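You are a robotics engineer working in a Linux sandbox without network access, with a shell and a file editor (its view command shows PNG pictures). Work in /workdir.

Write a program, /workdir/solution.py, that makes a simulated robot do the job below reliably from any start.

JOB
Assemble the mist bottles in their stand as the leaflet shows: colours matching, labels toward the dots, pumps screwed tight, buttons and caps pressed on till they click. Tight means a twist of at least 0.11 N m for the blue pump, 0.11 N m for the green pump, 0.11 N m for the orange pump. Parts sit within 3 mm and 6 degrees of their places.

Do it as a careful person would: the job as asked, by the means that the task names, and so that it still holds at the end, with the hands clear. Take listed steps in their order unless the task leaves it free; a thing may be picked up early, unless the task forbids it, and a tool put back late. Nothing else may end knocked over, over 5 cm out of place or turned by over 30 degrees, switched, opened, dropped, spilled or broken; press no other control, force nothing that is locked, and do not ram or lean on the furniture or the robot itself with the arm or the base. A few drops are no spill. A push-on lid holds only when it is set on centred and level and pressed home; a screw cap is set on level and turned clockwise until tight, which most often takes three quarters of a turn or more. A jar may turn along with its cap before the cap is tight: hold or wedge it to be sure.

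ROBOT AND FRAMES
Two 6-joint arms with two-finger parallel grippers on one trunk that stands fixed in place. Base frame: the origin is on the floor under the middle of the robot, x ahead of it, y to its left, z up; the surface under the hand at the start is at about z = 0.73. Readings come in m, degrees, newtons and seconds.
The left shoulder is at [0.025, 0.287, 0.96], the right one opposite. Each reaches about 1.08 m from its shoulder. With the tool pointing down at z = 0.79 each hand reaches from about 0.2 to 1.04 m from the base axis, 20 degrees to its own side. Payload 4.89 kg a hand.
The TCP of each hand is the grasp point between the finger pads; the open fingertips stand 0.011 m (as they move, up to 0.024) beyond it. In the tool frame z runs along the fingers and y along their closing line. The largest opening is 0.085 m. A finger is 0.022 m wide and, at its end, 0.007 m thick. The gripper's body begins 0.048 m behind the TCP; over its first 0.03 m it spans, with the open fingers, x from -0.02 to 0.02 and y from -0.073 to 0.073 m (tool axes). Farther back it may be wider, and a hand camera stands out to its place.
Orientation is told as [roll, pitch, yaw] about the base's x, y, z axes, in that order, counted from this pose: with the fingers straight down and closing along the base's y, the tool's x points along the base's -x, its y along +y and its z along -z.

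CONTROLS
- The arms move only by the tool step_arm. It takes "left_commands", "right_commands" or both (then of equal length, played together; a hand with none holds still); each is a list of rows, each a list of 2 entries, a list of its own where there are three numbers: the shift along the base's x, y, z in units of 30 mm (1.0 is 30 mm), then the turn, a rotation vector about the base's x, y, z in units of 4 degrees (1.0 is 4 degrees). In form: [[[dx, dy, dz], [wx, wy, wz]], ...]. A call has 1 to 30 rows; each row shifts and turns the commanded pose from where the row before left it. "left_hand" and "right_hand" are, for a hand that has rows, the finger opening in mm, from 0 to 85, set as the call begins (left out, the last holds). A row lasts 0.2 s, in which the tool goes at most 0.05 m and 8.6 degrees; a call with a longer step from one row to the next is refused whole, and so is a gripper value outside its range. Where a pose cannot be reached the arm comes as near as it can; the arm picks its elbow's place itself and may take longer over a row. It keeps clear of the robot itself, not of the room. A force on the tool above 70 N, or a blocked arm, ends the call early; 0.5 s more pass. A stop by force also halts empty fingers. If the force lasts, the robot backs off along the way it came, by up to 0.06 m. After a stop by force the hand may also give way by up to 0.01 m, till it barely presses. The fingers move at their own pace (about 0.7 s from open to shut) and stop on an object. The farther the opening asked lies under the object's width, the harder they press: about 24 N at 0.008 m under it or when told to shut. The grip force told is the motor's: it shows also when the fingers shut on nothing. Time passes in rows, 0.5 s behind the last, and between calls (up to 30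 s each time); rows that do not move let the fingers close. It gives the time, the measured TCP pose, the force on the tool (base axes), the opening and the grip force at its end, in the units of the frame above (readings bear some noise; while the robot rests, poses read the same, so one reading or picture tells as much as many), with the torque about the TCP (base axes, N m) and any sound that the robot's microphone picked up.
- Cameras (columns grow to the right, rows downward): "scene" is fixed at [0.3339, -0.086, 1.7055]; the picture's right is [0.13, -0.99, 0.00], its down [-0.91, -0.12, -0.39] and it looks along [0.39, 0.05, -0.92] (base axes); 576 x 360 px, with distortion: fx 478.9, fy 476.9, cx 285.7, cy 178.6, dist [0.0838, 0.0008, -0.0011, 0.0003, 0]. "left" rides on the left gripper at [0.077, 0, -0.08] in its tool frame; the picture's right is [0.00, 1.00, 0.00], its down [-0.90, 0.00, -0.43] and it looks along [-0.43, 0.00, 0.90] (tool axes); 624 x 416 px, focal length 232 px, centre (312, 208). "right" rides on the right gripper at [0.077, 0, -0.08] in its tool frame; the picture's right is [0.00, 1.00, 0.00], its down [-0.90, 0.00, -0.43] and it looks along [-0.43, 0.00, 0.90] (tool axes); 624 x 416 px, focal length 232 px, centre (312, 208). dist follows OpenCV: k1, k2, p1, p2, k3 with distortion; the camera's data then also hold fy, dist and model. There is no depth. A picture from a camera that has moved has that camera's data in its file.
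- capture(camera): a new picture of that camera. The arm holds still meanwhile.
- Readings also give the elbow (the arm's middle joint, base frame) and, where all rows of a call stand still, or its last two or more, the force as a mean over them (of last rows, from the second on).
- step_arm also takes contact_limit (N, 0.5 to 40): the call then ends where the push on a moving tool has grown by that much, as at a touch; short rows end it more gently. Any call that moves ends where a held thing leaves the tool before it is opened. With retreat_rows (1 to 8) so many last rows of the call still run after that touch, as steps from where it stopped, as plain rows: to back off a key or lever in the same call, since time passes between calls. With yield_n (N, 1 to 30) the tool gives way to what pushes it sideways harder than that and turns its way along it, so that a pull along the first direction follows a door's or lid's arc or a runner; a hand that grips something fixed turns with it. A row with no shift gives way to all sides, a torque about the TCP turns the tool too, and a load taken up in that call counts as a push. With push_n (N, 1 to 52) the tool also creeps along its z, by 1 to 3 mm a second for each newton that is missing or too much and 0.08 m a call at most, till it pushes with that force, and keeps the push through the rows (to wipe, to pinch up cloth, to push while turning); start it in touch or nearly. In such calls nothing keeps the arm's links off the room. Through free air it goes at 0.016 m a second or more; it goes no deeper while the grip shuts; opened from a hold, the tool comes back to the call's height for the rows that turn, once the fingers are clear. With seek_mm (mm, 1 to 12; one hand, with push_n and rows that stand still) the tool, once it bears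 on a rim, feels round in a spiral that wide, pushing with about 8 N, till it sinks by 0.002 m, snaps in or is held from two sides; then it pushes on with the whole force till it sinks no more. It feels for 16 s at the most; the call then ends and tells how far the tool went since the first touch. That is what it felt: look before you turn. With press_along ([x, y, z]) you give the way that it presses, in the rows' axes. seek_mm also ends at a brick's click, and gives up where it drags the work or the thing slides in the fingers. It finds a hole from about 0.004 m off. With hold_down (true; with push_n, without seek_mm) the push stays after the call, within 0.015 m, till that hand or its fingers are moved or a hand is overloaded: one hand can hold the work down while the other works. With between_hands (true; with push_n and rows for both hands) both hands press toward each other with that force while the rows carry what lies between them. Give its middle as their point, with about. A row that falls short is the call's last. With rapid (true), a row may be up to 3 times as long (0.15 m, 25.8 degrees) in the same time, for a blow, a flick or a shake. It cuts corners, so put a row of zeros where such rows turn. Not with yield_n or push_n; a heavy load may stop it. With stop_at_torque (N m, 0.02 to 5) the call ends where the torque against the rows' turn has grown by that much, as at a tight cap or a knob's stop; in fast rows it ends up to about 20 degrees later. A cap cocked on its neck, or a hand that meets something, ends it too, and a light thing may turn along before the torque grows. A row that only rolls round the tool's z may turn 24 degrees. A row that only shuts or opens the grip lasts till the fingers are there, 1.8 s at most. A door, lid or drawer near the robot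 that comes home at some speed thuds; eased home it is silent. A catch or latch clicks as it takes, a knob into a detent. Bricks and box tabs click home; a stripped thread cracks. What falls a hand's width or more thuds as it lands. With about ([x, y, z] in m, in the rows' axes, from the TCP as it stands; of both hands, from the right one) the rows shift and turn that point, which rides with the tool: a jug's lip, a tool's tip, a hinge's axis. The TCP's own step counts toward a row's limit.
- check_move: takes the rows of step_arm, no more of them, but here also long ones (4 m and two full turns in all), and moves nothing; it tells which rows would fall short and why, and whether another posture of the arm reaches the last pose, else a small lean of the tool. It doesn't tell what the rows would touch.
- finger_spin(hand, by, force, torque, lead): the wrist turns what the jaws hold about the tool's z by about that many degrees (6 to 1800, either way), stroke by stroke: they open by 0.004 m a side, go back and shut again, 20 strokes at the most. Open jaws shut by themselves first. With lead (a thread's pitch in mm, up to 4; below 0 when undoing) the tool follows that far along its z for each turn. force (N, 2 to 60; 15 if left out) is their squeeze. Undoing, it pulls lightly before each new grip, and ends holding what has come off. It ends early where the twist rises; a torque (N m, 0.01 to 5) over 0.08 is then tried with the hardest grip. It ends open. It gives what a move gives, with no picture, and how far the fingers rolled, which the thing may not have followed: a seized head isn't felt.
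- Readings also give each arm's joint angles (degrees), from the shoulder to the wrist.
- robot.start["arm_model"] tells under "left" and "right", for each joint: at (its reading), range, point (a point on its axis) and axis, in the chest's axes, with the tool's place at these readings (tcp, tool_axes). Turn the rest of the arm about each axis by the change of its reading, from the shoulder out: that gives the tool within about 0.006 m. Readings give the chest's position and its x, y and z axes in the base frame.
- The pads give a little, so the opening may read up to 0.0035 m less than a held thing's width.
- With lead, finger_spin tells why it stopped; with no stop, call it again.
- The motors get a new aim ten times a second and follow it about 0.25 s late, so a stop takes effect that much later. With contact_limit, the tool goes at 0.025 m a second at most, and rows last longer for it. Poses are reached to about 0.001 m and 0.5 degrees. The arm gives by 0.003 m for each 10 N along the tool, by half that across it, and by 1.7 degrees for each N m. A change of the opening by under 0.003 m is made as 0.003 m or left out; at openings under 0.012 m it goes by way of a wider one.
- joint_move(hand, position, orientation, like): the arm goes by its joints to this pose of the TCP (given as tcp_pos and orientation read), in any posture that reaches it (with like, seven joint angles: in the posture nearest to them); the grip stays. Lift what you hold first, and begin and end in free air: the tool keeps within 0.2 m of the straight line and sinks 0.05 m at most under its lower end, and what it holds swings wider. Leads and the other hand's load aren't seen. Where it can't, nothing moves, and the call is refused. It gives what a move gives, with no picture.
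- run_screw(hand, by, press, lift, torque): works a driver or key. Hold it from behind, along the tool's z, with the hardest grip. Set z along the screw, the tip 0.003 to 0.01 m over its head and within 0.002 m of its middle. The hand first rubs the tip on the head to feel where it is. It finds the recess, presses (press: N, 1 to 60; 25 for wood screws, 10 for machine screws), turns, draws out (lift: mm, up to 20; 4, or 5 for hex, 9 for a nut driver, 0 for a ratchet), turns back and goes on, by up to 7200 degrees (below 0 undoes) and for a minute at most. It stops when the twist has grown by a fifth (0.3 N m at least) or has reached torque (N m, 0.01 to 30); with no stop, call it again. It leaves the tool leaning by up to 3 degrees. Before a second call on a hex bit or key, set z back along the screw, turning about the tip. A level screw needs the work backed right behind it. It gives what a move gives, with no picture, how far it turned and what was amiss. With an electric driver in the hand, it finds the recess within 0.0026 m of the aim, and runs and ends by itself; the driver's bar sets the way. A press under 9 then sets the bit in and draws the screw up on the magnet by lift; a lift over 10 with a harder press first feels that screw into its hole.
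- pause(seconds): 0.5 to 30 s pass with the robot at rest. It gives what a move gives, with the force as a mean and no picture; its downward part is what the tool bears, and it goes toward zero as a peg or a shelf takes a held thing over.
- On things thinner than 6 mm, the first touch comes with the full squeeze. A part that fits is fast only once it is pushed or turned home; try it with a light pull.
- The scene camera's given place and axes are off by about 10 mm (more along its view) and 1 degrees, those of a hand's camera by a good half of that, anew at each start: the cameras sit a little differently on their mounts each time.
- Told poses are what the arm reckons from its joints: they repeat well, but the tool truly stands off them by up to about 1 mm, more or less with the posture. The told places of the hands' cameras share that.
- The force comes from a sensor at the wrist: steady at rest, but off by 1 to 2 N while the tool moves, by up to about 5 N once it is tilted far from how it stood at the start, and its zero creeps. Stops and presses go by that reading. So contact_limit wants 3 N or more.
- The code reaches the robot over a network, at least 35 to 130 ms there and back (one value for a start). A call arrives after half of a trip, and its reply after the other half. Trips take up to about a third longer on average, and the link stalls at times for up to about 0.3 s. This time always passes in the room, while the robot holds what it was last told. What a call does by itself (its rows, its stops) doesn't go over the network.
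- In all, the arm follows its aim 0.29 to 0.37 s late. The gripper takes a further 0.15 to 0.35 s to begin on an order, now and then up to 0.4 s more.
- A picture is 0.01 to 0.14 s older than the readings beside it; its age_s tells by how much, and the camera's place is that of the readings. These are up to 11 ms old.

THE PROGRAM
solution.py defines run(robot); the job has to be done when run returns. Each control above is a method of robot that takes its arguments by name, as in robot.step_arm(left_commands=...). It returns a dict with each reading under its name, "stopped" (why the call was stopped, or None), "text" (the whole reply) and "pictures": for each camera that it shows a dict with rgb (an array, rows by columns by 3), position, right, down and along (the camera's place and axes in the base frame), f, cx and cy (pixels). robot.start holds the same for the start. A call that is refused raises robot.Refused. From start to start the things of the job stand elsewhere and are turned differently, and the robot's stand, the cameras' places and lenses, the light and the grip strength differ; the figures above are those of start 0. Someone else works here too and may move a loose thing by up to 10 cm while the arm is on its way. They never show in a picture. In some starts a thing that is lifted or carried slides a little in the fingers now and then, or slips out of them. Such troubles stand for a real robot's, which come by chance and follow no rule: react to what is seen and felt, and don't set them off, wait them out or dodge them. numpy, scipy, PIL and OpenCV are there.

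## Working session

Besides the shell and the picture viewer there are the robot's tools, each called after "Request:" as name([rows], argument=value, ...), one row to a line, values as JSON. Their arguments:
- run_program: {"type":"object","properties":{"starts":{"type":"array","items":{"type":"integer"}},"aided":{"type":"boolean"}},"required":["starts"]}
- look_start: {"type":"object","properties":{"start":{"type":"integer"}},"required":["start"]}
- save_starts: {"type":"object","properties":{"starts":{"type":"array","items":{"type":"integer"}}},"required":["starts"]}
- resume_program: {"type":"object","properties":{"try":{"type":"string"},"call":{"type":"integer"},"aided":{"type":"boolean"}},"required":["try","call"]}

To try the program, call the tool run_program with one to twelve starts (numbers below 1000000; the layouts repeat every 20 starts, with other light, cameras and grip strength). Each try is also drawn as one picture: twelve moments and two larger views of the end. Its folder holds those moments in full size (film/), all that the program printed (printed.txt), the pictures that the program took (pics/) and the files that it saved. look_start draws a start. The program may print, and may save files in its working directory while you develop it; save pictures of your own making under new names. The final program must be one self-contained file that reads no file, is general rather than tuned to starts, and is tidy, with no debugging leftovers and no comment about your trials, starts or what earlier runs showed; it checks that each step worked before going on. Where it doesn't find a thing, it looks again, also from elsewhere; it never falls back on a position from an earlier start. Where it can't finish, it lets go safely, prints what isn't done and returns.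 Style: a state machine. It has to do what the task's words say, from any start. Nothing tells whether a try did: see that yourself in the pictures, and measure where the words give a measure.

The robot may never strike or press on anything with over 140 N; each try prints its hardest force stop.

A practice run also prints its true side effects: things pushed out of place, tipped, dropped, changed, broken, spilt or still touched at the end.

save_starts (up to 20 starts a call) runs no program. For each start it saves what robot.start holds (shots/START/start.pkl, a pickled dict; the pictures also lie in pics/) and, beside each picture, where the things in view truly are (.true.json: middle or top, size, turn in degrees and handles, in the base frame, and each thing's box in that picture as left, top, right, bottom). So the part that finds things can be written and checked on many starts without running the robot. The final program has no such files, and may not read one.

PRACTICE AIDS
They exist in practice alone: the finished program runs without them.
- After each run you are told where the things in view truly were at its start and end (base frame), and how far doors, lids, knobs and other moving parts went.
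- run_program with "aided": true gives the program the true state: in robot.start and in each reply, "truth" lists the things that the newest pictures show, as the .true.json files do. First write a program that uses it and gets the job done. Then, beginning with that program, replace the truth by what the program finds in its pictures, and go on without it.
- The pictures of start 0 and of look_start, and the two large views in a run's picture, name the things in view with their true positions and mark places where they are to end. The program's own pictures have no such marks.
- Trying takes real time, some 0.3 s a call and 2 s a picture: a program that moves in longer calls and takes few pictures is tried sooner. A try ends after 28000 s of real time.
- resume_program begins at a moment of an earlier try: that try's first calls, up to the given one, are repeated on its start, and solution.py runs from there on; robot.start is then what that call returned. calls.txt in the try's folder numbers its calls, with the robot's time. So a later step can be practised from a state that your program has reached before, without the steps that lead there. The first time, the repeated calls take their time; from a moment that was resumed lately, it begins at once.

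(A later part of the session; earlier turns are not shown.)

```bash
cd /workdir/dev; cat src/40_arm.py src/70_planning.py
```

```text
# ---------------------------------------------------------------------------------------- the arms

UPPER_ARM, FOREARM = 425.0, 392.0
WRIST_BACK, WRIST_OFFSET, WRIST_LINK = 242.0, 134.0, 100.0
REACH = (260.0, 800.0)
SPIN_LIMIT = 165.0
FULL_OPENING = 85.0
SQUEEZE = 8.0
TOUCH_FORCE = 5.0
CAMERA = shift(77, 0, -80) @ turn(Y, -np.degrees(np.arcsin(0.43))) @ turn(Z, 90.0)
HOUSING = np.array([box(40, 44, (-200, -80)), box((-57, -30), 20, (-122, -79)),
                    box((30, 102), 18, (-125, -77)), box(45, 45, (-300, -142))])


def fingertip(opening):
    """How far the fingertips stand beyond the TCP."""
    return np.sqrt(56.9 ** 2 - (opening / 2 - 5.59) ** 2) - 32.2


def finger_boxes(opening):
    inner, tip = opening / 2, fingertip(opening)
    boxes = [box(20, 63 + 0.12 * opening, (-100, -46)), box(20, inner + 20, (-62, -28))]
    for side in (-1, 1):
        for half_x, outer, near, far in ((11, 7, 0, 38), (11, 13, 5, 45), (14, 20, 30, 45),
                                         (14, 32, 37, 70)):
            span = side * np.array([inner, inner + outer])
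            boxes.append(box(half_x, span, (tip - far, tip - near)))
    return np.array(boxes)


class Arm:
    """One arm with its hand and camera: where it can go, and the commands that take it there."""

    def __init__(self, robot, name):
        self.robot, self.name = robot, name
        self.side = 1 if name == "left" else -1
        self.shoulder = 1000 * np.array(robot.start["chest position"]) + (60, 420 * self.side, 0)
        self.reply = robot.start
        self.offset = np.zeros(3)     # makes the places of its camera agree with the other arm's
        self.bias = np.zeros(3)       # of the told TCP against the one that the pictures imply
        self.aim = self.measured()
        self.opening = FULL_OPENING
        self.mount = np.eye(4)        # the true camera in the frame of the told one
        self.board_colour = None
        self.load = None              # the part in the hand
        self.hold = None              # its pose in the tool frame
        self.seen_hold = None         # the same as the camera last showed it
        self.way_out = None           # where to back off to while the hand is among things
        self.clicked = False

    def read(self, name):
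        return np.array(self.reply[f"{self.name}_{name}"], float)

    def measured(self):
        roll, pitch, yaw = self.read("orientation")
        return tool_pose(1000 * self.read("tcp_pos") - self.bias, yaw, pitch, roll)

    def jaw_gap(self):
        return 1000 * float(self.read("opening"))

    def wrist(self, positions, fingers):
        """The wrist's centre, the normal of the arm's plane and the middle wrist joint's axis."""
        centre = positions - WRIST_BACK * fingers
        out = centre - self.shoulder
        offset = np.arcsin(np.minimum(WRIST_OFFSET / length(out[..., :2]), 1))
        azimuth = np.arctan2(out[..., 1], out[..., 0]) + self.side * offset
        normal = np.stack([-np.sin(azimuth), np.cos(azimuth), 0 * azimuth], -1)
        return centre, normal, unit(np.cross(fingers, normal))

    def spin(self, tools):
        """The angle of the last joint."""
        _, _, forward = self.wrist(place(tools), axis(tools))
        sine, cosine = ((forward * axis(tools, k)).sum(-1) for k in (1, 0))
        return np.degrees(np.arctan2(-sine, -cosine))

    def reaches(self, tools):
        centre, normal, forward = self.wrist(place(tools), axis(tools))
        span = length(centre - WRIST_LINK * forward + self.side * WRIST_OFFSET * normal
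                      - self.shoulder)
        return ((span > REACH[0]) & (span < REACH[1]) & (np.abs(self.spin(tools)) < SPIN_LIMIT)
                & (np.abs((axis(tools) * normal).sum(-1)) < 0.9))

    def body(self, tools, opening=None, extra=NO_BOXES):
        """The boxes of the hand and the links for each tool pose; extra ones ride on the tool."""
        opening = self.opening if opening is None else opening
        hand = tools[:, None] @ np.concatenate([finger_boxes(opening), HOUSING, extra])
        centre, normal, forward = self.wrist(place(tools), axis(tools))
        outward = self.side * WRIST_OFFSET * normal
        knee = centre - WRIST_LINK * forward
        line = knee + outward - self.shoulder
        span = length(line)[:, None]
        along = np.minimum((span ** 2 + UPPER_ARM ** 2 - FOREARM ** 2) / (2 * span), UPPER_ARM)
        elbow = (self.shoulder + along * unit(line)
                 + np.sqrt(UPPER_ARM ** 2 - along ** 2) * np.cross(unit(line), normal))
        links = [beam(centre, knee, normal, 50), beam(knee, knee + outward, forward, 50),
                 beam(knee + outward, elbow, normal, 50),
                 beam(self.shoulder - outward, elbow - outward, normal, 62)]
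        return np.concatenate([hand, np.stack(links, 1)], 1)

    def load_boxes(self):
        return NO_BOXES if self.load is None else self.hold @ self.load.kind.boxes

    def path(self, start, goal, step, angle):
        """Tool poses on a straight line, along which the last joint turns evenly."""
        spins = self.spin(start), self.spin(goal)
        swing = np.degrees(np.arccos(np.clip(axis(start) @ axis(goal), -1, 1)))
        count = max(length(place(goal) - place(start)) / step,
                    np.hypot(swing, spins[1] - spins[0]) / angle, 1)
        for count in itertools.count(int(np.ceil(count))):
            share = np.linspace(0, 1, count + 1)[:, None]
            positions = place(start) + share * (place(goal) - place(start))
            fingers = unit(axis(start) + share * (axis(goal) - axis(start)))
            forward = self.wrist(positions, fingers)[2]
            spin = np.radians(spins[0] + share * (spins[1] - spins[0]))
            x = -np.cos(spin) * forward + np.sin(spin) * np.cross(fingers, forward)
            tools = frame(positions, np.stack([x, np.cross(fingers, x), fingers], -1))
            if angle_between(tools[1:], tools[:-1]).max() <= angle or count > 300:
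                return tools[1:]

    def step(self, tools, **options):
        """One call that takes the commanded pose through the given ones."""
        before = np.concatenate([self.aim[None], tools[:-1]])
        turns = Rotation.from_matrix((tools @ inv(before))[:, :3, :3]).as_rotvec(degrees=True)
        rows = np.stack([(place(tools) - place(before)) / 30, turns / 4], 1)
        self.reply = self.robot.step_arm(**{f"{self.name}_commands": rows.tolist()}, **options)
        self.aim = tools[-1]
        self.clicked |= any(word in str(self.reply.get("heard")) for word in ("snap", "click"))
        return self.reply["stopped"]

    def move(self, *stops, opening=None, step=45.0, settle=0):
        """Go through the stops in free air."""
        options, tools, last = {}, [], self.aim
        if opening is not None:
            options[f"{self.name}_hand"] = self.opening = float(opening)
        for stop in stops:
            tools += [last] * bool(tools) + list(self.path(last, stop, step, 8.0))
            last = stop
        tools += [last] * settle
        for first in range(0, len(tools), 30):
            stopped = self.step(np.array(tools[first:first + 30]), **options)
            if stopped:
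                self.aim = self.measured()
                raise Setback(f"the {self.name} arm was stopped: {stopped}")
        if length(place(self.measured()) - place(last)) > 12:
            self.aim = self.measured()
            raise Setback(f"the {self.name} arm did not arrive")

    def feel(self, goal, force=TOUCH_FORCE, step=4.0):
        """Go slowly on a straight line until something is touched; tell the way that is left."""
        way = unit(place(goal) - place(self.aim))
        at_rest = self.read("contact_force")
        left = (place(goal) - place(self.aim)) @ way
        while left > 0.3:
            stopped = self.step(self.path(self.aim, goal, step, 2.0)[:30], contact_limit=force)
            before, left = left, (place(goal) - place(self.aim)) @ way
            if stopped:
                left = (place(goal) - place(self.measured())) @ way
                self.aim = frame(place(goal) - left * way, goal[:3, :3])
                if "as much as was asked" not in stopped:
                    raise Setback(f"the {self.name} arm was stopped: {stopped}")
                if length(self.read("contact_force") - at_rest) > force / 2 or before - left < 1:
                    return left
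        return 0.0

    def push(self, force, **options):
        """Press straight down with the given force."""
        self.step(np.array([self.aim] * 5), push_n=force, press_along=[0, 0, -1], **options)
        self.aim = frame(place(self.measured()), self.aim[:3, :3])

    def set_jaws(self, opening):
        self.step(self.aim[None], **{f"{self.name}_hand": float(opening)})
        self.opening = self.jaw_gap()

    def back_off(self):
        if self.way_out is not None:
            way_out, self.way_out = self.way_out, None
            self.move(way_out)

    def screw(self, degrees, **options):
        """Turn what is between the jaws, stroke by stroke; tell how far, and whether it stopped."""
        lead = THREAD_LEAD * float(np.sign(degrees))
        self.reply = self.robot.finger_spin(hand=self.name, by=degrees, lead=lead, **options)
        self.aim, self.opening = self.measured(), self.jaw_gap()
        return abs(float(self.reply["fingers rolled"])), "torque asked for" in self.reply["text"]


# ---------------------------------------------------------------------------------------- planning

ROUTE_MARGIN, THING_MARGIN, FLOOR_MARGIN = 10.0, 2.5, 0.8
APPROACH = 45.0     # straight way of the fingers to a grasp and back
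HOVER = 12.0        # room under a part that waits over its place
PLAY = 10.0         # by which the jaws open wider than a part
BRACING_OPENING = 20.0
DEPTHS = (1.5, 3.0, 4.5, 7.0, 9.5)
# Heights and setbacks toward the robot at which a route may cross over.
CROSSINGS = ((0, 0), (840, 0), (870, 0), (900, 0), (940, 0), (990, 0), (900, 70), (960, 100),
             (1030, 60), (1080, 150))
VIEW_TURNS = np.array([tool_pose(ORIGIN, yaw, pitch, roll) for yaw in range(-180, 180, 30)
                       for pitch in (-45, -25, -5, 15, 30) for roll in (-28, 0, 28)])
VIEW_SPOTS = unit(np.array([(0, -0.12, 1), (0, -0.45, 1), (-0.5, -0.15, 1), (0.5, -0.15, 1)]))

# hold: the part's pose in the tool frame; width: between the pads; draw: straight way back with
# the part; direct: whether it goes to its seat, or is first set down for a better grasp
Plan = namedtuple("Plan", "hold width draw direct")


class Planner:
    """Chooses routes, viewpoints and grasps for one arm that keep clear of all that is known."""

    def __init__(self, world, arm, other):
        self.world, self.arm, self.other = world, arm, other
        self.brush = 0.0              # how far the fingers may push a loose button or cap aside

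    def other_arm(self):
        return self.other.body(self.other.aim[None], extra=self.other.load_boxes())[0]

    def obstacles(self):
        return np.concatenate([self.world.floor(), self.world.hazards(), self.other_arm()])

    def route(self, goal, opening):
        """Stops that lead to the goal as low as is safe, or None."""
        arm, start, obstacles = self.arm, self.arm.aim, self.obstacles()
        for level, back in CROSSINGS:
            stops = [start]
            for end in (start, goal):
                if level > end[2, 3] + 2 or back:
                    stops.append(shift(-back, 0, max(level - end[2, 3], 0)) @ end)
            stops.append(goal)
            tools = np.concatenate([start[None]] + [arm.path(a, b, 12.0, 4.0)
                                                    for a, b in zip(stops, stops[1:])])
            if not arm.reaches(tools[3:]).all():
                continue
            way = np.cumsum(np.r_[0, length(np.diff(place(tools), axis=0))
                                  + 2 * angle_between(tools[1:], tools[:-1])])
            gaps = clearance(arm.body(tools, opening, arm.load_boxes()), obstacles, 15.0)
            needed = np.minimum(gaps[0] + 0.08 * way, gaps[-1] + 0.08 * (way[-1] - way)) - 2
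            if (gaps >= np.minimum(needed, ROUTE_MARGIN)).all():
                return stops[1:]
        return None

    def viewpoints(self, points, distances, cost, opening, without=()):
        """Tool poses from which the points can be seen, the best first.

        cost rates the directions from the points to the camera.
        """
        arm, target = self.arm, points.mean(0)
        spots = carry(CAMERA, np.concatenate([VIEW_SPOTS * away for away in distances]))
        rotations = np.repeat(VIEW_TURNS[:, :3, :3], len(spots), 0)
        tools = frame(target - carry(VIEW_TURNS, spots).reshape(-1, 3), rotations)
        tools = tools[arm.reaches(tools)]
        eyes = place(tools @ CAMERA)
        costs = (cost(unit(eyes - target)) + length(eyes - target) / distances[0]
                 + 0.3 * (1 - (unit(target - eyes) * axis(tools @ CAMERA)).sum(1))
                 + np.abs(arm.spin(tools) - arm.spin(arm.aim)) / 600
                 + angle_between(tools, arm.aim) / 600)
        order = np.argsort(costs)[:700]
        tools, eyes, costs = tools[order], eyes[order], costs[order]
        free = clearance(arm.body(tools, opening, arm.load_boxes()), self.obstacles(), 15.0) > 12
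        tools, eyes, costs = tools[free], eyes[free], costs[free]
        things = np.concatenate([self.world.things(without), self.other_arm()])
        covered = hidden(eyes[:, None], points, things)
        covered |= hidden(place(CAMERA), carry(inv(tools), points),
                          np.concatenate([finger_boxes(opening), arm.load_boxes()]))
        covered = covered.mean(1)
        return [tools[k] for k in np.argsort(costs + 3 * covered) if covered[k] < 0.6]

    def room(self, tools, ways, opening, without, base=NO_BOXES, extra=NO_BOXES):
        """The least gap to things when each tool pose is shifted by each of the ways.

        It is negative where the arm can't reach, or where the hand would touch the floor or the
        base, to which it may come closer than to other things.
        """
        arm = self.arm
        light = [part for part in self.world.parts if part.kind.bore and not part.mounted]
        things = np.concatenate([self.world.things([*without, *light]), self.other_arm()])
        things = things[~np.isclose(things[:, None], base).all((2, 3)).any(1)]
        light = self.world.part_boxes([part for part in self.world.parts
                                       if part in without or part not in light])
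        under = np.concatenate([self.world.floor(), base])
        gaps = np.where(clearance(arm.body(tools, opening), under, 2.0) < FLOOR_MARGIN, -1.0, 15.0)
        for way in ways:
            moved = frame(way) @ tools
            gaps[~arm.reaches(moved)] = -1.0
            live = gaps > 0
            bodies = arm.body(moved[live], opening, extra)
            gaps[live] = np.min([gaps[live], clearance(bodies, things, 15.0),
                                 clearance(bodies, light, 15.0) + self.brush], 0)
        return gaps

    def seat_tool(self, part, hold, width):
        """The best tool pose for seating a part that is held so, and its cost; or None."""
        kind, world = part.kind, self.world
        tools = world.seat(part) @ turn(Z, np.arange(0, 360, 360 if kind.square else 15)) @ inv(hold)
        ways = [Z * rise for rise in np.linspace(0, kind.entry + HOVER, 6)]
        gaps = self.room(tools, ways, width + PLAY, [part], world.column(part))
        costs = (axis(tools, 0) @ axis(world.stand, 0) + np.abs(self.arm.spin(tools)) / 200
                 + 0.2 * (8 - gaps).clip(0))
        best = np.argmin(np.where(gaps > THING_MARGIN, costs, np.inf))
        return (tools[best], costs[best]) if gaps[best] > THING_MARGIN else None

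    def free_spots(self, part):
        """Places on the board with room to work, the best first, and their costs."""
        world = self.world
        spots = place(world.board @ shift(*np.mgrid[-120:121:20, -280:281:20], 0)).reshape(-1, 3)
        room = clearance(frame(spots)[:, None] @ box(1, 1, (0, 120)), world.things([part]), 80.0)
        costs = (length(spots - part.last_place) / 300 - room / 12
                 + (length(spots - self.arm.shoulder) - 680).clip(0) / 50)
        chosen = []
        for k in np.argsort(costs):
            if len(chosen) < 16 and (length(spots[chosen] - spots[k]) > 35).all():
                chosen.append(k)
        return spots[chosen], costs[chosen]

    def can_go_on(self, part, rests):
        """For poses in which a part might be left, whether the hand could then stand it up."""
        fingers = -unit(axis(rests) + 1.01 * Z)
        closing = unit(np.cross(Z, axis(rests) + 0.01 * axis(rests, 0)))
        closing = unit(np.cross(fingers, np.cross(closing, fingers)))
        tools = frame(place(rests) + part.kind.grip[0] * axis(rests) - 27 * fingers,
                      np.stack([np.cross(closing, fingers), closing, fingers], -1))
        return np.any([self.room(tools @ turn(Z, spin), [ORIGIN, -fingers * APPROACH],
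                                 2 * part.kind.radius + PLAY, [part]) > 8 for spin in (0.0, 180.0)], 0)

    def rest_tool(self, part, hold, width, pitch):
        """The best tool pose for setting a part down with the tool so tilted, and its cost."""
        spots, costs = self.free_spots(part)
        attitude = tool_pose(ORIGIN, 0.0, pitch)
        rest = attitude @ hold
        foot = np.r_[place(rest)[:2], carry(rest, part.kind.points)[:, 2].min()]
        turned = turn(Z, np.arange(0, 360, 30)) @ frame(-foot) @ attitude
        tools = (frame(spots)[:, None] @ turned).reshape(-1, 4, 4)
        ways = [ORIGIN, Z * HOVER * 2, -axis(tools) * APPROACH]
        gaps = self.room(tools, ways, width + PLAY, [part], extra=hold @ part.kind.boxes)
        costs = (np.repeat(costs - costs[0], len(turned)) + np.abs(self.arm.spin(tools)) / 200
                 + 0.3 * (15 - gaps))
        tools, costs = tools[gaps > 6], costs[gaps > 6]
        if not len(tools):
            return None
        costs += 5 * ~self.can_go_on(part, tools @ hold)
        return tools[costs.argmin()], costs.min()

    def grasps(self, part, across):
        """Tool poses that take a part across its axis or by its ends, their costs, the width."""
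        kind, pose = part.kind, part.pose
        if across:
            lying = 5 < slant(pose) < 175 and not kind.square
            first = unit(np.cross(Z, axis(pose))) if lying else axis(pose, 0)
            closing = turn(axis(pose), np.arange(0, 360, 90 if kind.square else 15))[:, :3, :3] @ first
        else:
            closing = np.array([axis(pose), -axis(pose)])
        closing = closing[np.abs(closing[:, 2]) < 0.52]
        width = 2 * (kind.radius if across else kind.half_length)
        down = unit(closing * closing[:, 2:] - Z)
        steepest = frame(ORIGIN, np.stack([np.cross(closing, down), closing, down], -1))
        along, deepest = kind.grip
        way, tilt, along, aside, depth = np.array(list(itertools.product(
            range(len(closing)), np.arange(-60, 61, 7.5), {along, 0.6 * along},
            (0, -2.5, 2.5, -5, 5), [d for d in DEPTHS if d <= deepest]))).reshape(-1, 5).T
        tools = (frame(place(pose) + along[:, None] * axis(pose)) @ steepest[np.int32(way)]
                 @ turn(Y, tilt) @ shift(aside, 0, depth - fingertip(width)))
        costs = (np.abs(tilt) / 40 + 3 * np.abs(tools[:, 2, 1]) + 0.15 * np.abs(aside)
                 - 2.5 * np.log(np.minimum(depth, 11 - np.abs(aside)))
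                 + np.abs(self.arm.spin(tools)) / 250
                 + (along if slant(pose) > 45 else -along) / 20)
        innermost = carry(inv(tools) @ pose, kind.points)[..., 2].min(1)
        closed = clearance(tools[:, None] @ finger_boxes(width), self.world.floor(), 2.0)
        keep = self.arm.reaches(tools) & (innermost > -26) & (closed >= FLOOR_MARGIN)
        return tools[keep], costs[keep], width

    @staticmethod
    def endings(part, holds):
        """What may follow some grasps, the most useful first: seat the part, stand it up, lay it
        down, stand it on its head. Yields costs, and the tool's tilts for setting it down."""
        bend = np.degrees(np.arctan2(holds[:, 0, 2], -holds[:, 2, 2]))
        if abs(holds[0, 1, 2]) > 0.5:
            yield np.zeros((1, len(holds))), np.zeros((1, len(holds)))
            return
        lying_pump = part.kind is PUMP and part.pose is not None and slant(part.pose) > 20
        yield np.where(np.abs(bend) < (50 if lying_pump else 1), np.abs(bend) / 20, np.inf)[None], None
        # A button is too short for a full quarter turn near the floor, but it rights itself.
        slack = np.array([0.0, 12.0, 24.0] if part.kind is BUTTON else [0.0])[:, None]
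        for goal in {BOTTLE: (0, 90), PUMP: (90,)}.get(part.kind, (0, 90, 180)):
            pitch = bend - np.where(bend < 0, -1, 1) * (goal + slack)
            yield np.where(np.abs(pitch) <= 62, np.abs(pitch) / 40 + slack / 12, np.inf), pitch

    def plan(self, part, aside=False):
        """The best way to take a part and to go on with it, or None."""
        for across in (True, False) if part.kind.bore else (True,):
            tools, costs, width = self.grasps(part, across)
            for extra, pitches in self.endings(part, inv(tools) @ part.pose) if len(tools) else ():
                if pitches is not None or not aside:
                    plan = self.best_plan(part, tools, width, costs + extra, pitches)
                    if plan:
                        return plan
        return None

    def best_plan(self, part, tools, width, costs, pitches):
        draw = PUMP.entry if part.kind is PUMP and slant(part.pose) <= 20 else APPROACH
        useful = np.isfinite(costs).any(0)
        ways = [-axis(tools[useful]) * back for back in np.linspace(0, draw, 4)]
        gaps = np.full(len(tools), -1.0)
        gaps[useful] = self.room(tools[useful], ways, width + PLAY, [part], self.world.beneath(part))
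        costs = np.where(gaps > THING_MARGIN, costs + 0.4 * (10 - gaps).clip(0), np.inf)
        plans, ends = [], {}
        for flat in np.argsort(costs, None)[:np.isfinite(costs).sum()]:
            option, k = np.unravel_index(flat, costs.shape)
            hold = inv(tools[k]) @ part.pose
            key = (option, *hold[:3, (0 if part.kind.square else 2):].round(1).ravel())
            if key not in ends:
                ends[key] = (self.seat_tool(part, hold, width) if pitches is None
                             else self.rest_tool(part, hold, width, pitches[option, k]))
            if ends[key]:
                plan = Plan(hold, width, draw, pitches is None)
                plans.append((costs[option, k] + ends[key][1], plan))
            if len(plans) == 4 or len(ends) > 40:
                break
        return min(plans, key=lambda plan: plan[0])[1] if plans else None

    def resting_place(self, part, hold, width):
        """The most useful pose in which a part that is held so can be set down, or None."""
        for costs, pitches in self.endings(part, hold[None]):
            for option in np.nonzero(np.isfinite(costs[:, 0]))[0] if pitches is not None else ():
                end = self.rest_tool(part, hold, width, pitches[option, 0])
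                if end:
                    return end[0] @ hold
        return None

    def bracing_tools(self):
        """Tool poses, the best first, in which the fingertips press on the stand's front strip."""
        world, other = self.world, self.other
        x, y, yaw, pitch, spin = np.array(list(itertools.product(
            (-32, -28), np.arange(-77.5, 78, 15.5), (-40, -20, 0, 20, 40), (-55, -45, -35),
            (0, 180)))).T
        tools = world.stand @ tool_pose(np.c_[x, y, 0 * x], yaw, pitch) @ turn(Z, spin)
        tools = tools @ shift(np.where(spin, 11, -11), 0, -fingertip(BRACING_OPENING))
        stand = world.stand @ STAND[None]
        gaps = self.room(frame(2 * Z) @ tools, [ORIGIN, 25 * Z, 25 * Z - axis(tools) * APPROACH],
                         BRACING_OPENING, [], stand)
        swept = other.body(other.aim @ turn(Z, np.arange(0, 360, 30.0)), FULL_OPENING)[:, :-4]
        apart = clearance(self.arm.body(tools, BRACING_OPENING), swept.reshape(-1, 4, 4))
        overhang = 17 * np.abs(np.sin(np.radians(yaw))) - x - STAND_HALF[0]
        costs = (np.abs(self.arm.spin(tools)) / 200 + np.abs(yaw) / 60 + np.abs(y) / 200
                 + 0.3 * (8 - gaps).clip(0) + 0.05 * (40 - apart))
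        keep = (gaps > THING_MARGIN) & (apart > 12) & (overhang < -2)
        return tools[keep][np.argsort(costs[keep])]
```

```bash
cd /workdir/dev; cat src/60_parts.py; cat tail.py src/99_dev.py off.py
```

```text
# ------------------------------------------------------------------------------- finding the parts

BORNE_OUT, WELL_BORNE_OUT = 0.35, 0.5       # shares of a part's outline


def resting_poses(kind):
    """Ways in which a part can rest on a level surface through the origin."""
    lying = shift(0, 0, kind.radius) @ turn(Y, 90.0)
    standing = shift(0, 0, kind.half_length)
    if kind is PUMP:
        return list(turn(Z, np.arange(0, 360, 45.0)) @ lying)
    if kind is BOTTLE:
        return [*(turn(Z, np.arange(0, 90, 22.5)) @ standing),
                *(turn(Z, np.arange(0, 360, 30.0)) @ lying)]
    return [standing, *(turn(Z, np.arange(0, 180, 30.0)) @ lying)]


class Finder:
    """Finds one part in some views."""

    def __init__(self, world, part, views):
        self.world, self.part, self.kind, self.views = world, part, part.kind, views
        self.things = world.things([part])
        self.alike = world.same_colour(part)

    def measure(self, pose, reach):
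        hulls = [carry(pose, hull) for hull in self.kind.hulls]
        return join([view.outline_edges(hulls, self.alike, reach, self.things, self.part.colour)
                     for view in self.views])

    def fill(self, view, points):
        """How much of the part's colour a view shows at some points; None if it can't tell."""
        seen = view.sees(points, self.things)
        if seen.mean() < 0.7:
            return None
        return view.sample(view.likeness(self.part.colour), view.project(points[seen])).mean()

    def is_gone(self, pose):
        """Whether the newest view that shows a pose's place finds it empty."""
        points = carry(pose, self.kind.hulls[0] * 0.8)
        fills = [self.fill(view, points) for view in self.views
                 if length(view.eye - place(pose)) < 400]
        fills = [fill for fill in fills if fill is not None]
        return bool(fills) and fills[-1] < 0.25

    def ground(self, points):
        """The height of what a part would rest on at each point."""
        heights = self.world.height(points)
        for top in (self.world.board @ RACK[0], self.world.stand @ STAND):
            local = carry(inv(top), points)
            over = (np.abs(local[:, :2]) < 1).all(1) & (local[:, 2] > 1)
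            heights[over] = top[2, 3] + top[2, 2]
        return heights

    def hints(self):
        """Places that patches of the right colour and size point to, with the views that agree."""
        world, kind = self.world, self.kind
        levels = world.board[2, 3] + np.array([-BOARD_THICKNESS, 0, STAND_HEIGHT, 88])
        heights = {kind.radius, kind.half_length + 2}
        blobs = [view.blobs(self.part.colour, self.alike) for view in self.views]
        points = [np.zeros((0, 3))]
        for view, (middles, _) in zip(self.views, blobs):
            for level, height in itertools.product(levels, heights) if len(middles) else ():
                found = view.on_level(middles, level + height)
                points.append(found[np.abs(self.ground(found) - level) < 3])
        points = np.concatenate(points)
        local = carry(inv(world.board @ TABLE), points)
        points = points[(np.abs(local[:, :2]) < 1).all(1)]
        agree = np.zeros((len(points), len(self.views)))
        for index, (view, (middles, angles)) in enumerate(zip(self.views, blobs)):
            if not len(points):
                break
            away = length(points - view.eye)[:, None]
            miss = length(unit(points - view.eye)[:, None] - view.rays(middles)) * away
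            areas = angles * away ** 2
            size = np.maximum(np.log(kind.areas[0] / areas), np.log(areas / kind.areas[1]))
            match = np.exp(-(miss / (0.6 * kind.radius + 1)) ** 2 - (size.clip(0) / 0.5) ** 2)
            seen = view.sees(points, self.things) & (away[:, 0] < 550)
            agree[:, index] = seen * match.max(1, initial=0)
            likeness = cv2.dilate(view.likeness(self.part.colour), np.ones((7, 7)))
            empty = view.sample(likeness, view.project(points)) < 0.3
            agree[seen & empty & (agree[:, index] < 0.1), :index] *= 0.3
        hints = []
        for best in np.argsort(-agree.sum(1)):
            if agree[best].max() > 0.3 and all(length(points[best] - point) > 2 * kind.radius
                                               for point, _ in hints):
                views = [view for view, vote in zip(self.views, agree[best]) if vote > 0.15]
                hints.append((points[best], views))
        return hints[:3]

    def reaches(self, point):
        size = self.views[0].focal * self.kind.radius / min(length(view.eye - point)
                                                           for view in self.views)
        return np.maximum(np.array([0.7, 0.5, 0.3, 0.15, 0]) * size, 2)

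    def fit_at(self, point, freedom=SLIDE):
        """The resting pose near a point that the views bear out best, and its support."""
        floor = shift(point[0], point[1], self.ground(point[None])[0])
        starts = [floor @ pose for pose in resting_poses(self.kind)]
        if self.kind is PUMP and floor[2, 3] > self.world.board[2, 3] + STAND_HEIGHT + 10:
            starts = [floor @ shift(0, 0, PUMP.half_length)]
        starts.sort(key=lambda pose: abs(pose[2, 3] - point[2]))
        starts = [pose for pose in starts if abs(pose[2, 3] - point[2]) < 18] or starts
        reaches = self.reaches(point)
        fits = [refine(pose, SLIDE, self.measure, reaches[:3]) for pose in starts]
        fits.sort(key=lambda fit: -fit[1])
        fits = [refine(pose, freedom, self.measure, reaches[2:]) for pose, _ in fits[:3]]
        return max(fits, key=lambda fit: fit[1])

    def fit_leaning(self, point):
        """Like fit_at, for a part that may lean on something."""
        starts = frame(point) @ turn(Z, np.arange(0, 360, 45.0)) @ turn(Y, 55.0)
        if self.kind in (BOTTLE, PUMP):
            starts = [*starts, *(starts @ turn(Y, 60.0))]
        reaches = self.reaches(point)
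        fits = [refine(pose, TUMBLE, self.measure, np.repeat(reaches[:3], 2)) for pose in starts]
        return refine(max(fits, key=lambda fit: fit[1])[0], TUMBLE, self.measure, reaches[2:])

    def fit(self, point, freedom=SLIDE):
        """The best pose near a point, at rest or else leaning, and its support."""
        pose, backing = self.fit_at(point, freedom)
        if 0.1 < backing < WELL_BORNE_OUT and len(self.views) > 1:
            leaning, more = self.fit_leaning(point)
            if more > backing + 0.15:
                return leaning, more
        return pose, backing

    def follow(self, pose, rise=0.0):
        """Fit a pose that is nearly known. Gives it and its support, or None if it is hidden."""
        turns = self.kind.square or 5 < slant(pose) < 175
        if len(self.measure(pose, 2).weights) < 16:
            return pose, None
        return refine(pose, np.diag([3, 3, rise, 0, 0, 5 * turns]), self.measure, (5, 3, 2, 2))

    def search(self):
        """The merit and the pose of the best fit in all the views; no pose if there is none."""
        best, hints = (0.0, None), self.hints()
        for fit, (point, views) in itertools.product((Finder.fit_at, Finder.fit_leaning), hints):
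            leaning = fit is Finder.fit_leaning
            if leaning and (best[0] > 0.5 or len(views) < 2):
                continue
            nearest = sorted(views, key=lambda view: length(view.eye - point))[:3]
            pose, backing = fit(Finder(self.world, self.part, nearest), point)
            raised = self.ground(point[None])[0] > self.world.board[2, 3] + 10
            merit = backing - 0.3 / len(views) + 0.15 * (raised == (self.kind is PUMP) and not leaning)
            if merit > max(best[0], 0.35) and not self.is_gone(pose):
                best = merit, pose
        return best

    def faces(self, pose):
        """The frames of a bottle's sides or of another part's ends, z pointing outward."""
        if self.kind is BOTTLE:
            return pose @ turn(Z, np.arange(0, 360, 90.0)) @ turn(Y, -90.0) @ shift(0, 0, 17.5)
        return pose @ turn(Y, np.array([180.0, 0.0])) @ shift(0, 0, self.kind.half_length)

    def mark(self, view, face):
        """How clearly a view shows a face with the label or the hole (1) or without it (-1)."""
        def brightness(points, blend):
            points = carry(face, points)
            seen = view.sees(points, self.things)
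            if seen.mean() < 0.5:
                return np.nan
            return np.log(np.median(blend(view.sample(view.tone, view.project(points[seen])) ** 2 + 2,
                                          axis=-1)))

        kind, weight = self.kind, ramp(axis(face) @ unit(view.eye - place(face)), 0.15, 0.4)
        if kind is BOTTLE:
            strip = place(shift(*np.mgrid[-1:2, -10:11:2], 0)).reshape(-1, 3)
            steps = [brightness(strip + X * (edge + inward), np.min)
                     - brightness(strip + X * (edge - inward), np.min)
                     for edge, inward in zip(LABEL_SPAN, (4, -4))]
            clear = ramp(np.array(steps), 0.12, 0.42)
        else:
            hole = np.concatenate([ring(kind.bore * share, 0, 8) for share in (0.3, 0.6)])
            rim = ring(0.45 * kind.bore + 0.55 * kind.radius, 0)
            clear = ramp(np.array([brightness(rim, np.sum) - brightness(hole, np.sum)]), 0.1, 0.7)
        return weight * np.nan_to_num(2 * clear - 1).mean()

    def orient(self, pose):
        """Turn a pose so that the label or the hole is where the views show it.

        Gives the pose, how sure that is, and the directions in which faces are still unseen.
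        """
        if self.kind is PUMP or (self.kind is BOTTLE and slant(pose) > 20):
            return pose, np.inf, np.zeros((0, 3))
        faces = self.faces(pose)
        marks = np.array([[self.mark(view, face) for view in self.views] for face in faces]).T
        best, second = np.argsort(-marks.sum(0))[:2]
        flip = turn(Z, 90.0 * best) if self.kind is BOTTLE else turn(Y, 180.0 * best)
        unseen = (np.abs(marks).sum(0) < 0.5) & (axis(faces)[:, 2] > -0.5)
        return pose @ flip, (marks[:, best] - marks[:, second]).sum(), axis(faces)[unseen]




# ============================== development only ==============================
import pickle as _pk, time as _tm, base64 as _b64
np.set_printoptions(suppress=True, precision=2, linewidth=160)


class Recorder:
    def __init__(s, robot):
        s._r, s.start, s.Refused, s.n, s.t = robot, robot.start, robot.Refused, 0, 0
        s.f = open('log.pkl', 'wb'); s.put(('start', {}, dict(robot.start)))
    def put(s, x): _pk.dump(x, s.f); s.f.flush()
    def __getattr__(s, name):
        def call(**kw):
            s.n += 1
            r = getattr(s._r, name)(**kw)
            s.t = r.get('time', s.t)
            d = dict(r)
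            if r.get('pictures'):
                for p in r['pictures'].values(): p['call'] = s.n
                d['pictures'] = {c: dict(p, rgb=cv2.imencode('.png', p['rgb'])[1]) for c, p in r['pictures'].items()}
            s.put((name, kw, d))
            s.last = r
            if r.get('heard') or (r.get('stopped') and 'as much as was asked' not in r['stopped']): dev_note('call', name, r.get('heard'), r.get('stopped'))
            return r
        return call


_vi = View.__init__
def _view_init(self, arm, picture, screens):
    _vi(self, arm, picture, screens); self.call = picture.get('call')
View.__init__ = _view_init


def dev_pack(job):
    def pk(x):
        if isinstance(x, Arm): return ('@arm', job.arms.index(x))
        if isinstance(x, Part): return ('@part', job.world.parts.index(x))
        if isinstance(x, View): return ('@view', x.call, job.arms.index(x.arm), NO_BOXES, x.screens)
        if isinstance(x, Kind): return ('@kind', KINDS.index(x))
        if isinstance(x, Plan): return ('@plan', tuple(x))
        if isinstance(x, list): return [pk(y) for y in x]
        if isinstance(x, set): return ('@set', [pk(y) for y in x])
        return x
    def d(o, skip): return {k: pk(v) for k, v in vars(o).items() if k not in skip}
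    return dict(job=d(job, ('robot', 'world', 'arms')), world=d(job.world, ('parts',)), parts=[d(p, ()) for p in job.world.parts], arms=[d(a, ('robot',)) for a in job.arms])


def dev_unpack(job, snap, log):
    cache = {}
    def up(x):
        if isinstance(x, list): return [up(y) for y in x]
        if isinstance(x, tuple) and x and isinstance(x[0], str) and x[0][:1] == '@':
            if x[0] == '@arm': return job.arms[x[1]]
            if x[0] == '@part': return job.world.parts[x[1]]
            if x[0] == '@kind': return KINDS[x[1]]
            if x[0] == '@plan': return Plan(*x[1])
            if x[0] == '@set': return set(up(x[1]))
            if x[1] not in cache:
                arm = job.arms[x[2]]; p = dict(log[x[1]][2]['pictures'][arm.name]); p['rgb'] = cv2.imdecode(p['rgb'], 1)
                cache[x[1]] = View(arm, p, NO_BOXES); cache[x[1]].screens = np.concatenate([x[3], x[4]])
            return cache[x[1]]
        return x.copy() if isinstance(x, np.ndarray) else x
    for o, d in [*zip(job.arms, snap['arms']), *zip(job.world.parts, snap['parts']), (job.world, snap['world']), (job, snap['job'])]:
        for k, v in d.items(): setattr(o, k, up(v))


def dev_load(path):
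    calls, snaps = [], []
    with open(path, 'rb') as f:
        while True:
            try: x = _pk.load(f)
            except (EOFError, _pk.UnpicklingError): break
            (snaps if x[0] == '@state' else calls).append(x)
    return calls, snaps


_T0 = _tm.time()
DEV = {}
_REC = [None]


def dev_note(*a):
    r = _REC[0]
    if r is None:
        if DEV.get('echo'): print('     ', *[round(float(x), 2) if isinstance(x, (float, np.floating)) else x for x in a])
        return
    with open('notes.txt', 'a') as f:
        print('    [%d]' % r.n, *[round(float(x), 2) if isinstance(x, (float, np.floating)) else x for x in a], file=f)


def dev_truth(r):
    return {t['name'].replace('mist ', '').replace('spray ', '').replace('dust ', ''): t for t in r.get('truth') or []}


def dev_aim(job):
    T = dev_truth(job.arm.reply); p = job.part
    if p.name in T and 'bottle stand' in T:
        st = T['bottle stand']; S = frame(1000 * np.array(st['centre'])) @ turn(Z, st['yaw'] + 90.0)
        base = T.get(p.colour + ' ' + KINDS[KINDS.index(p.kind) - 1].name) if p.kind is not BOTTLE else None
        target = 1000 * np.array(base['centre']) if base else place(S @ shift(POCKET_X, job.world.slots[p.colour], 0))
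        c = 1000 * np.array(T[p.name]['centre'])
        dev_note('TRUE aim error', (c - target)[:2], 'z err', c[2] - (job.arm.aim @ job.arm.hold @ shift(0, 0, {BOTTLE: 7, PUMP: -31.5}.get(p.kind, 0)))[2, 3], 'tilt', T[p.name]['tilt'], 'yaw', T[p.name]['yaw'], st['yaw'], 'stand err', (place(job.world.stand) - place(S) - 18 * Z))


def dev_start(robot):
    rec = _REC[0] = Recorder(robot)
    job = Job(rec)
    if DEV.get('resume'):
        snap, pics, state = _pk.loads(_b64.b64decode(DEV['resume']))
        dev_unpack(job, snap, pics)
        for arm in job.arms: arm.reply = robot.start
        return job, State[state]
    return job, State.FIND_BOARD


def dev_state(job, state):
    r = job.robot
    r.put(('@state', state.name, r.n, dev_pack(job)))
    with open('notes.txt', 'a') as f:
        print('[%d] t=%.0f real=%.0f cpu=%.0f %s %s %s' % (r.n, r.t, _tm.time() - _T0, _tm.process_time(), state.name, job.part.name if job.part else '', job.arm.name), file=f)


def run(robot):
    job, state = dev_start(robot)
    while state:
        dev_state(job, state)
        try:
            state = getattr(job, state.name.lower())()
        except Exception as setback:
            if not isinstance(setback, Setback):
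                import traceback; print(traceback.format_exc()[-600:]); job.setbacks += 3
            print(f"[{job.robot.n}] {state.name}: {setback}")
            dev_note("SETBACK", str(setback))
            job.setbacks += 1
            state = State.RECOVER if job.setbacks < DEV.get('setbacks', 12) and state is not State.FINISH else None
        if state and DEV.get('stop') and DEV['stop'](job, state):
            dev_state(job, state)
            break
    print('t=%.0f real=%.0f cpu=%.0f calls=%d' % (job.robot.t, _tm.time() - _T0, _tm.process_time(), job.robot.n))
# offline access to the program and the logs
import sys,glob,pickle,types,numpy as np,cv2
src=''.join(open(f).read() for f in sorted(glob.glob('/workdir/dev/src/[1-8]*.py')))+open('/workdir/dev/tail.py').read()
open('/tmp/prog_dev.py','w').write(src); sys.path.insert(0,'/tmp'); sys.dont_write_bytecode=True
import prog_dev as P
from prog_dev import *
class Fake:
    Refused=RuntimeError
    def __init__(s,start): s.start=start
def load(run):
    return dev_load(glob.glob(f'/workdir/runs/{run}*/log.pkl')[0])
def job_at(log,k):
    calls,snaps=log; job=Job(Fake(calls[0][2])); dev_unpack(job,snaps[k][3],calls); return job
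def picture(log,n):
    p=list(log[0][n][2]['pictures'].values())[0]; return cv2.imdecode(p['rgb'],1)
def truth(log,upto=10**9):
    T={}
    for c in log[0][:upto+1]:
        for t in c[2].get('truth') or []:
            T[t['name'].replace('mist ','').replace('spray ','').replace('dust ','')]=t
    return T
def tile(view,point,size=60,scale=4,draw=(),text='',gamma=1):
    u=view.project(np.array([point]))[0]; M=np.array([[-scale,0,scale*u[0]+size*scale/2],[0,-scale,scale*u[1]+size*scale/2]])
    im=view.rgb[...,::-1] if gamma==1 else np.uint8(255*(view.rgb[...,::-1]/255)**gamma)
    im=cv2.warpAffine(np.ascontiguousarray(im),M,(int(size*scale),)*2,flags=cv2.INTER_CUBIC)
    for pts,col in draw:
        for q in view.project(pts)@M[:,:2].T+M[:,2]: cv2.circle(im,(int(round(q[0])),int(round(q[1]))),1,col,-1)
    cv2.putText(im,text,(3,12),0,.42,(0,255,255),1); return im
def sheet(ims,cols,out='/workdir/dev/m.png'):
    ims=list(ims)
    while len(ims)%cols: ims.append(ims[0]*0)
    cv2.imwrite(out,np.vstack([np.hstack(ims[i:i+cols]) for i in range(0,len(ims),cols)]))
```

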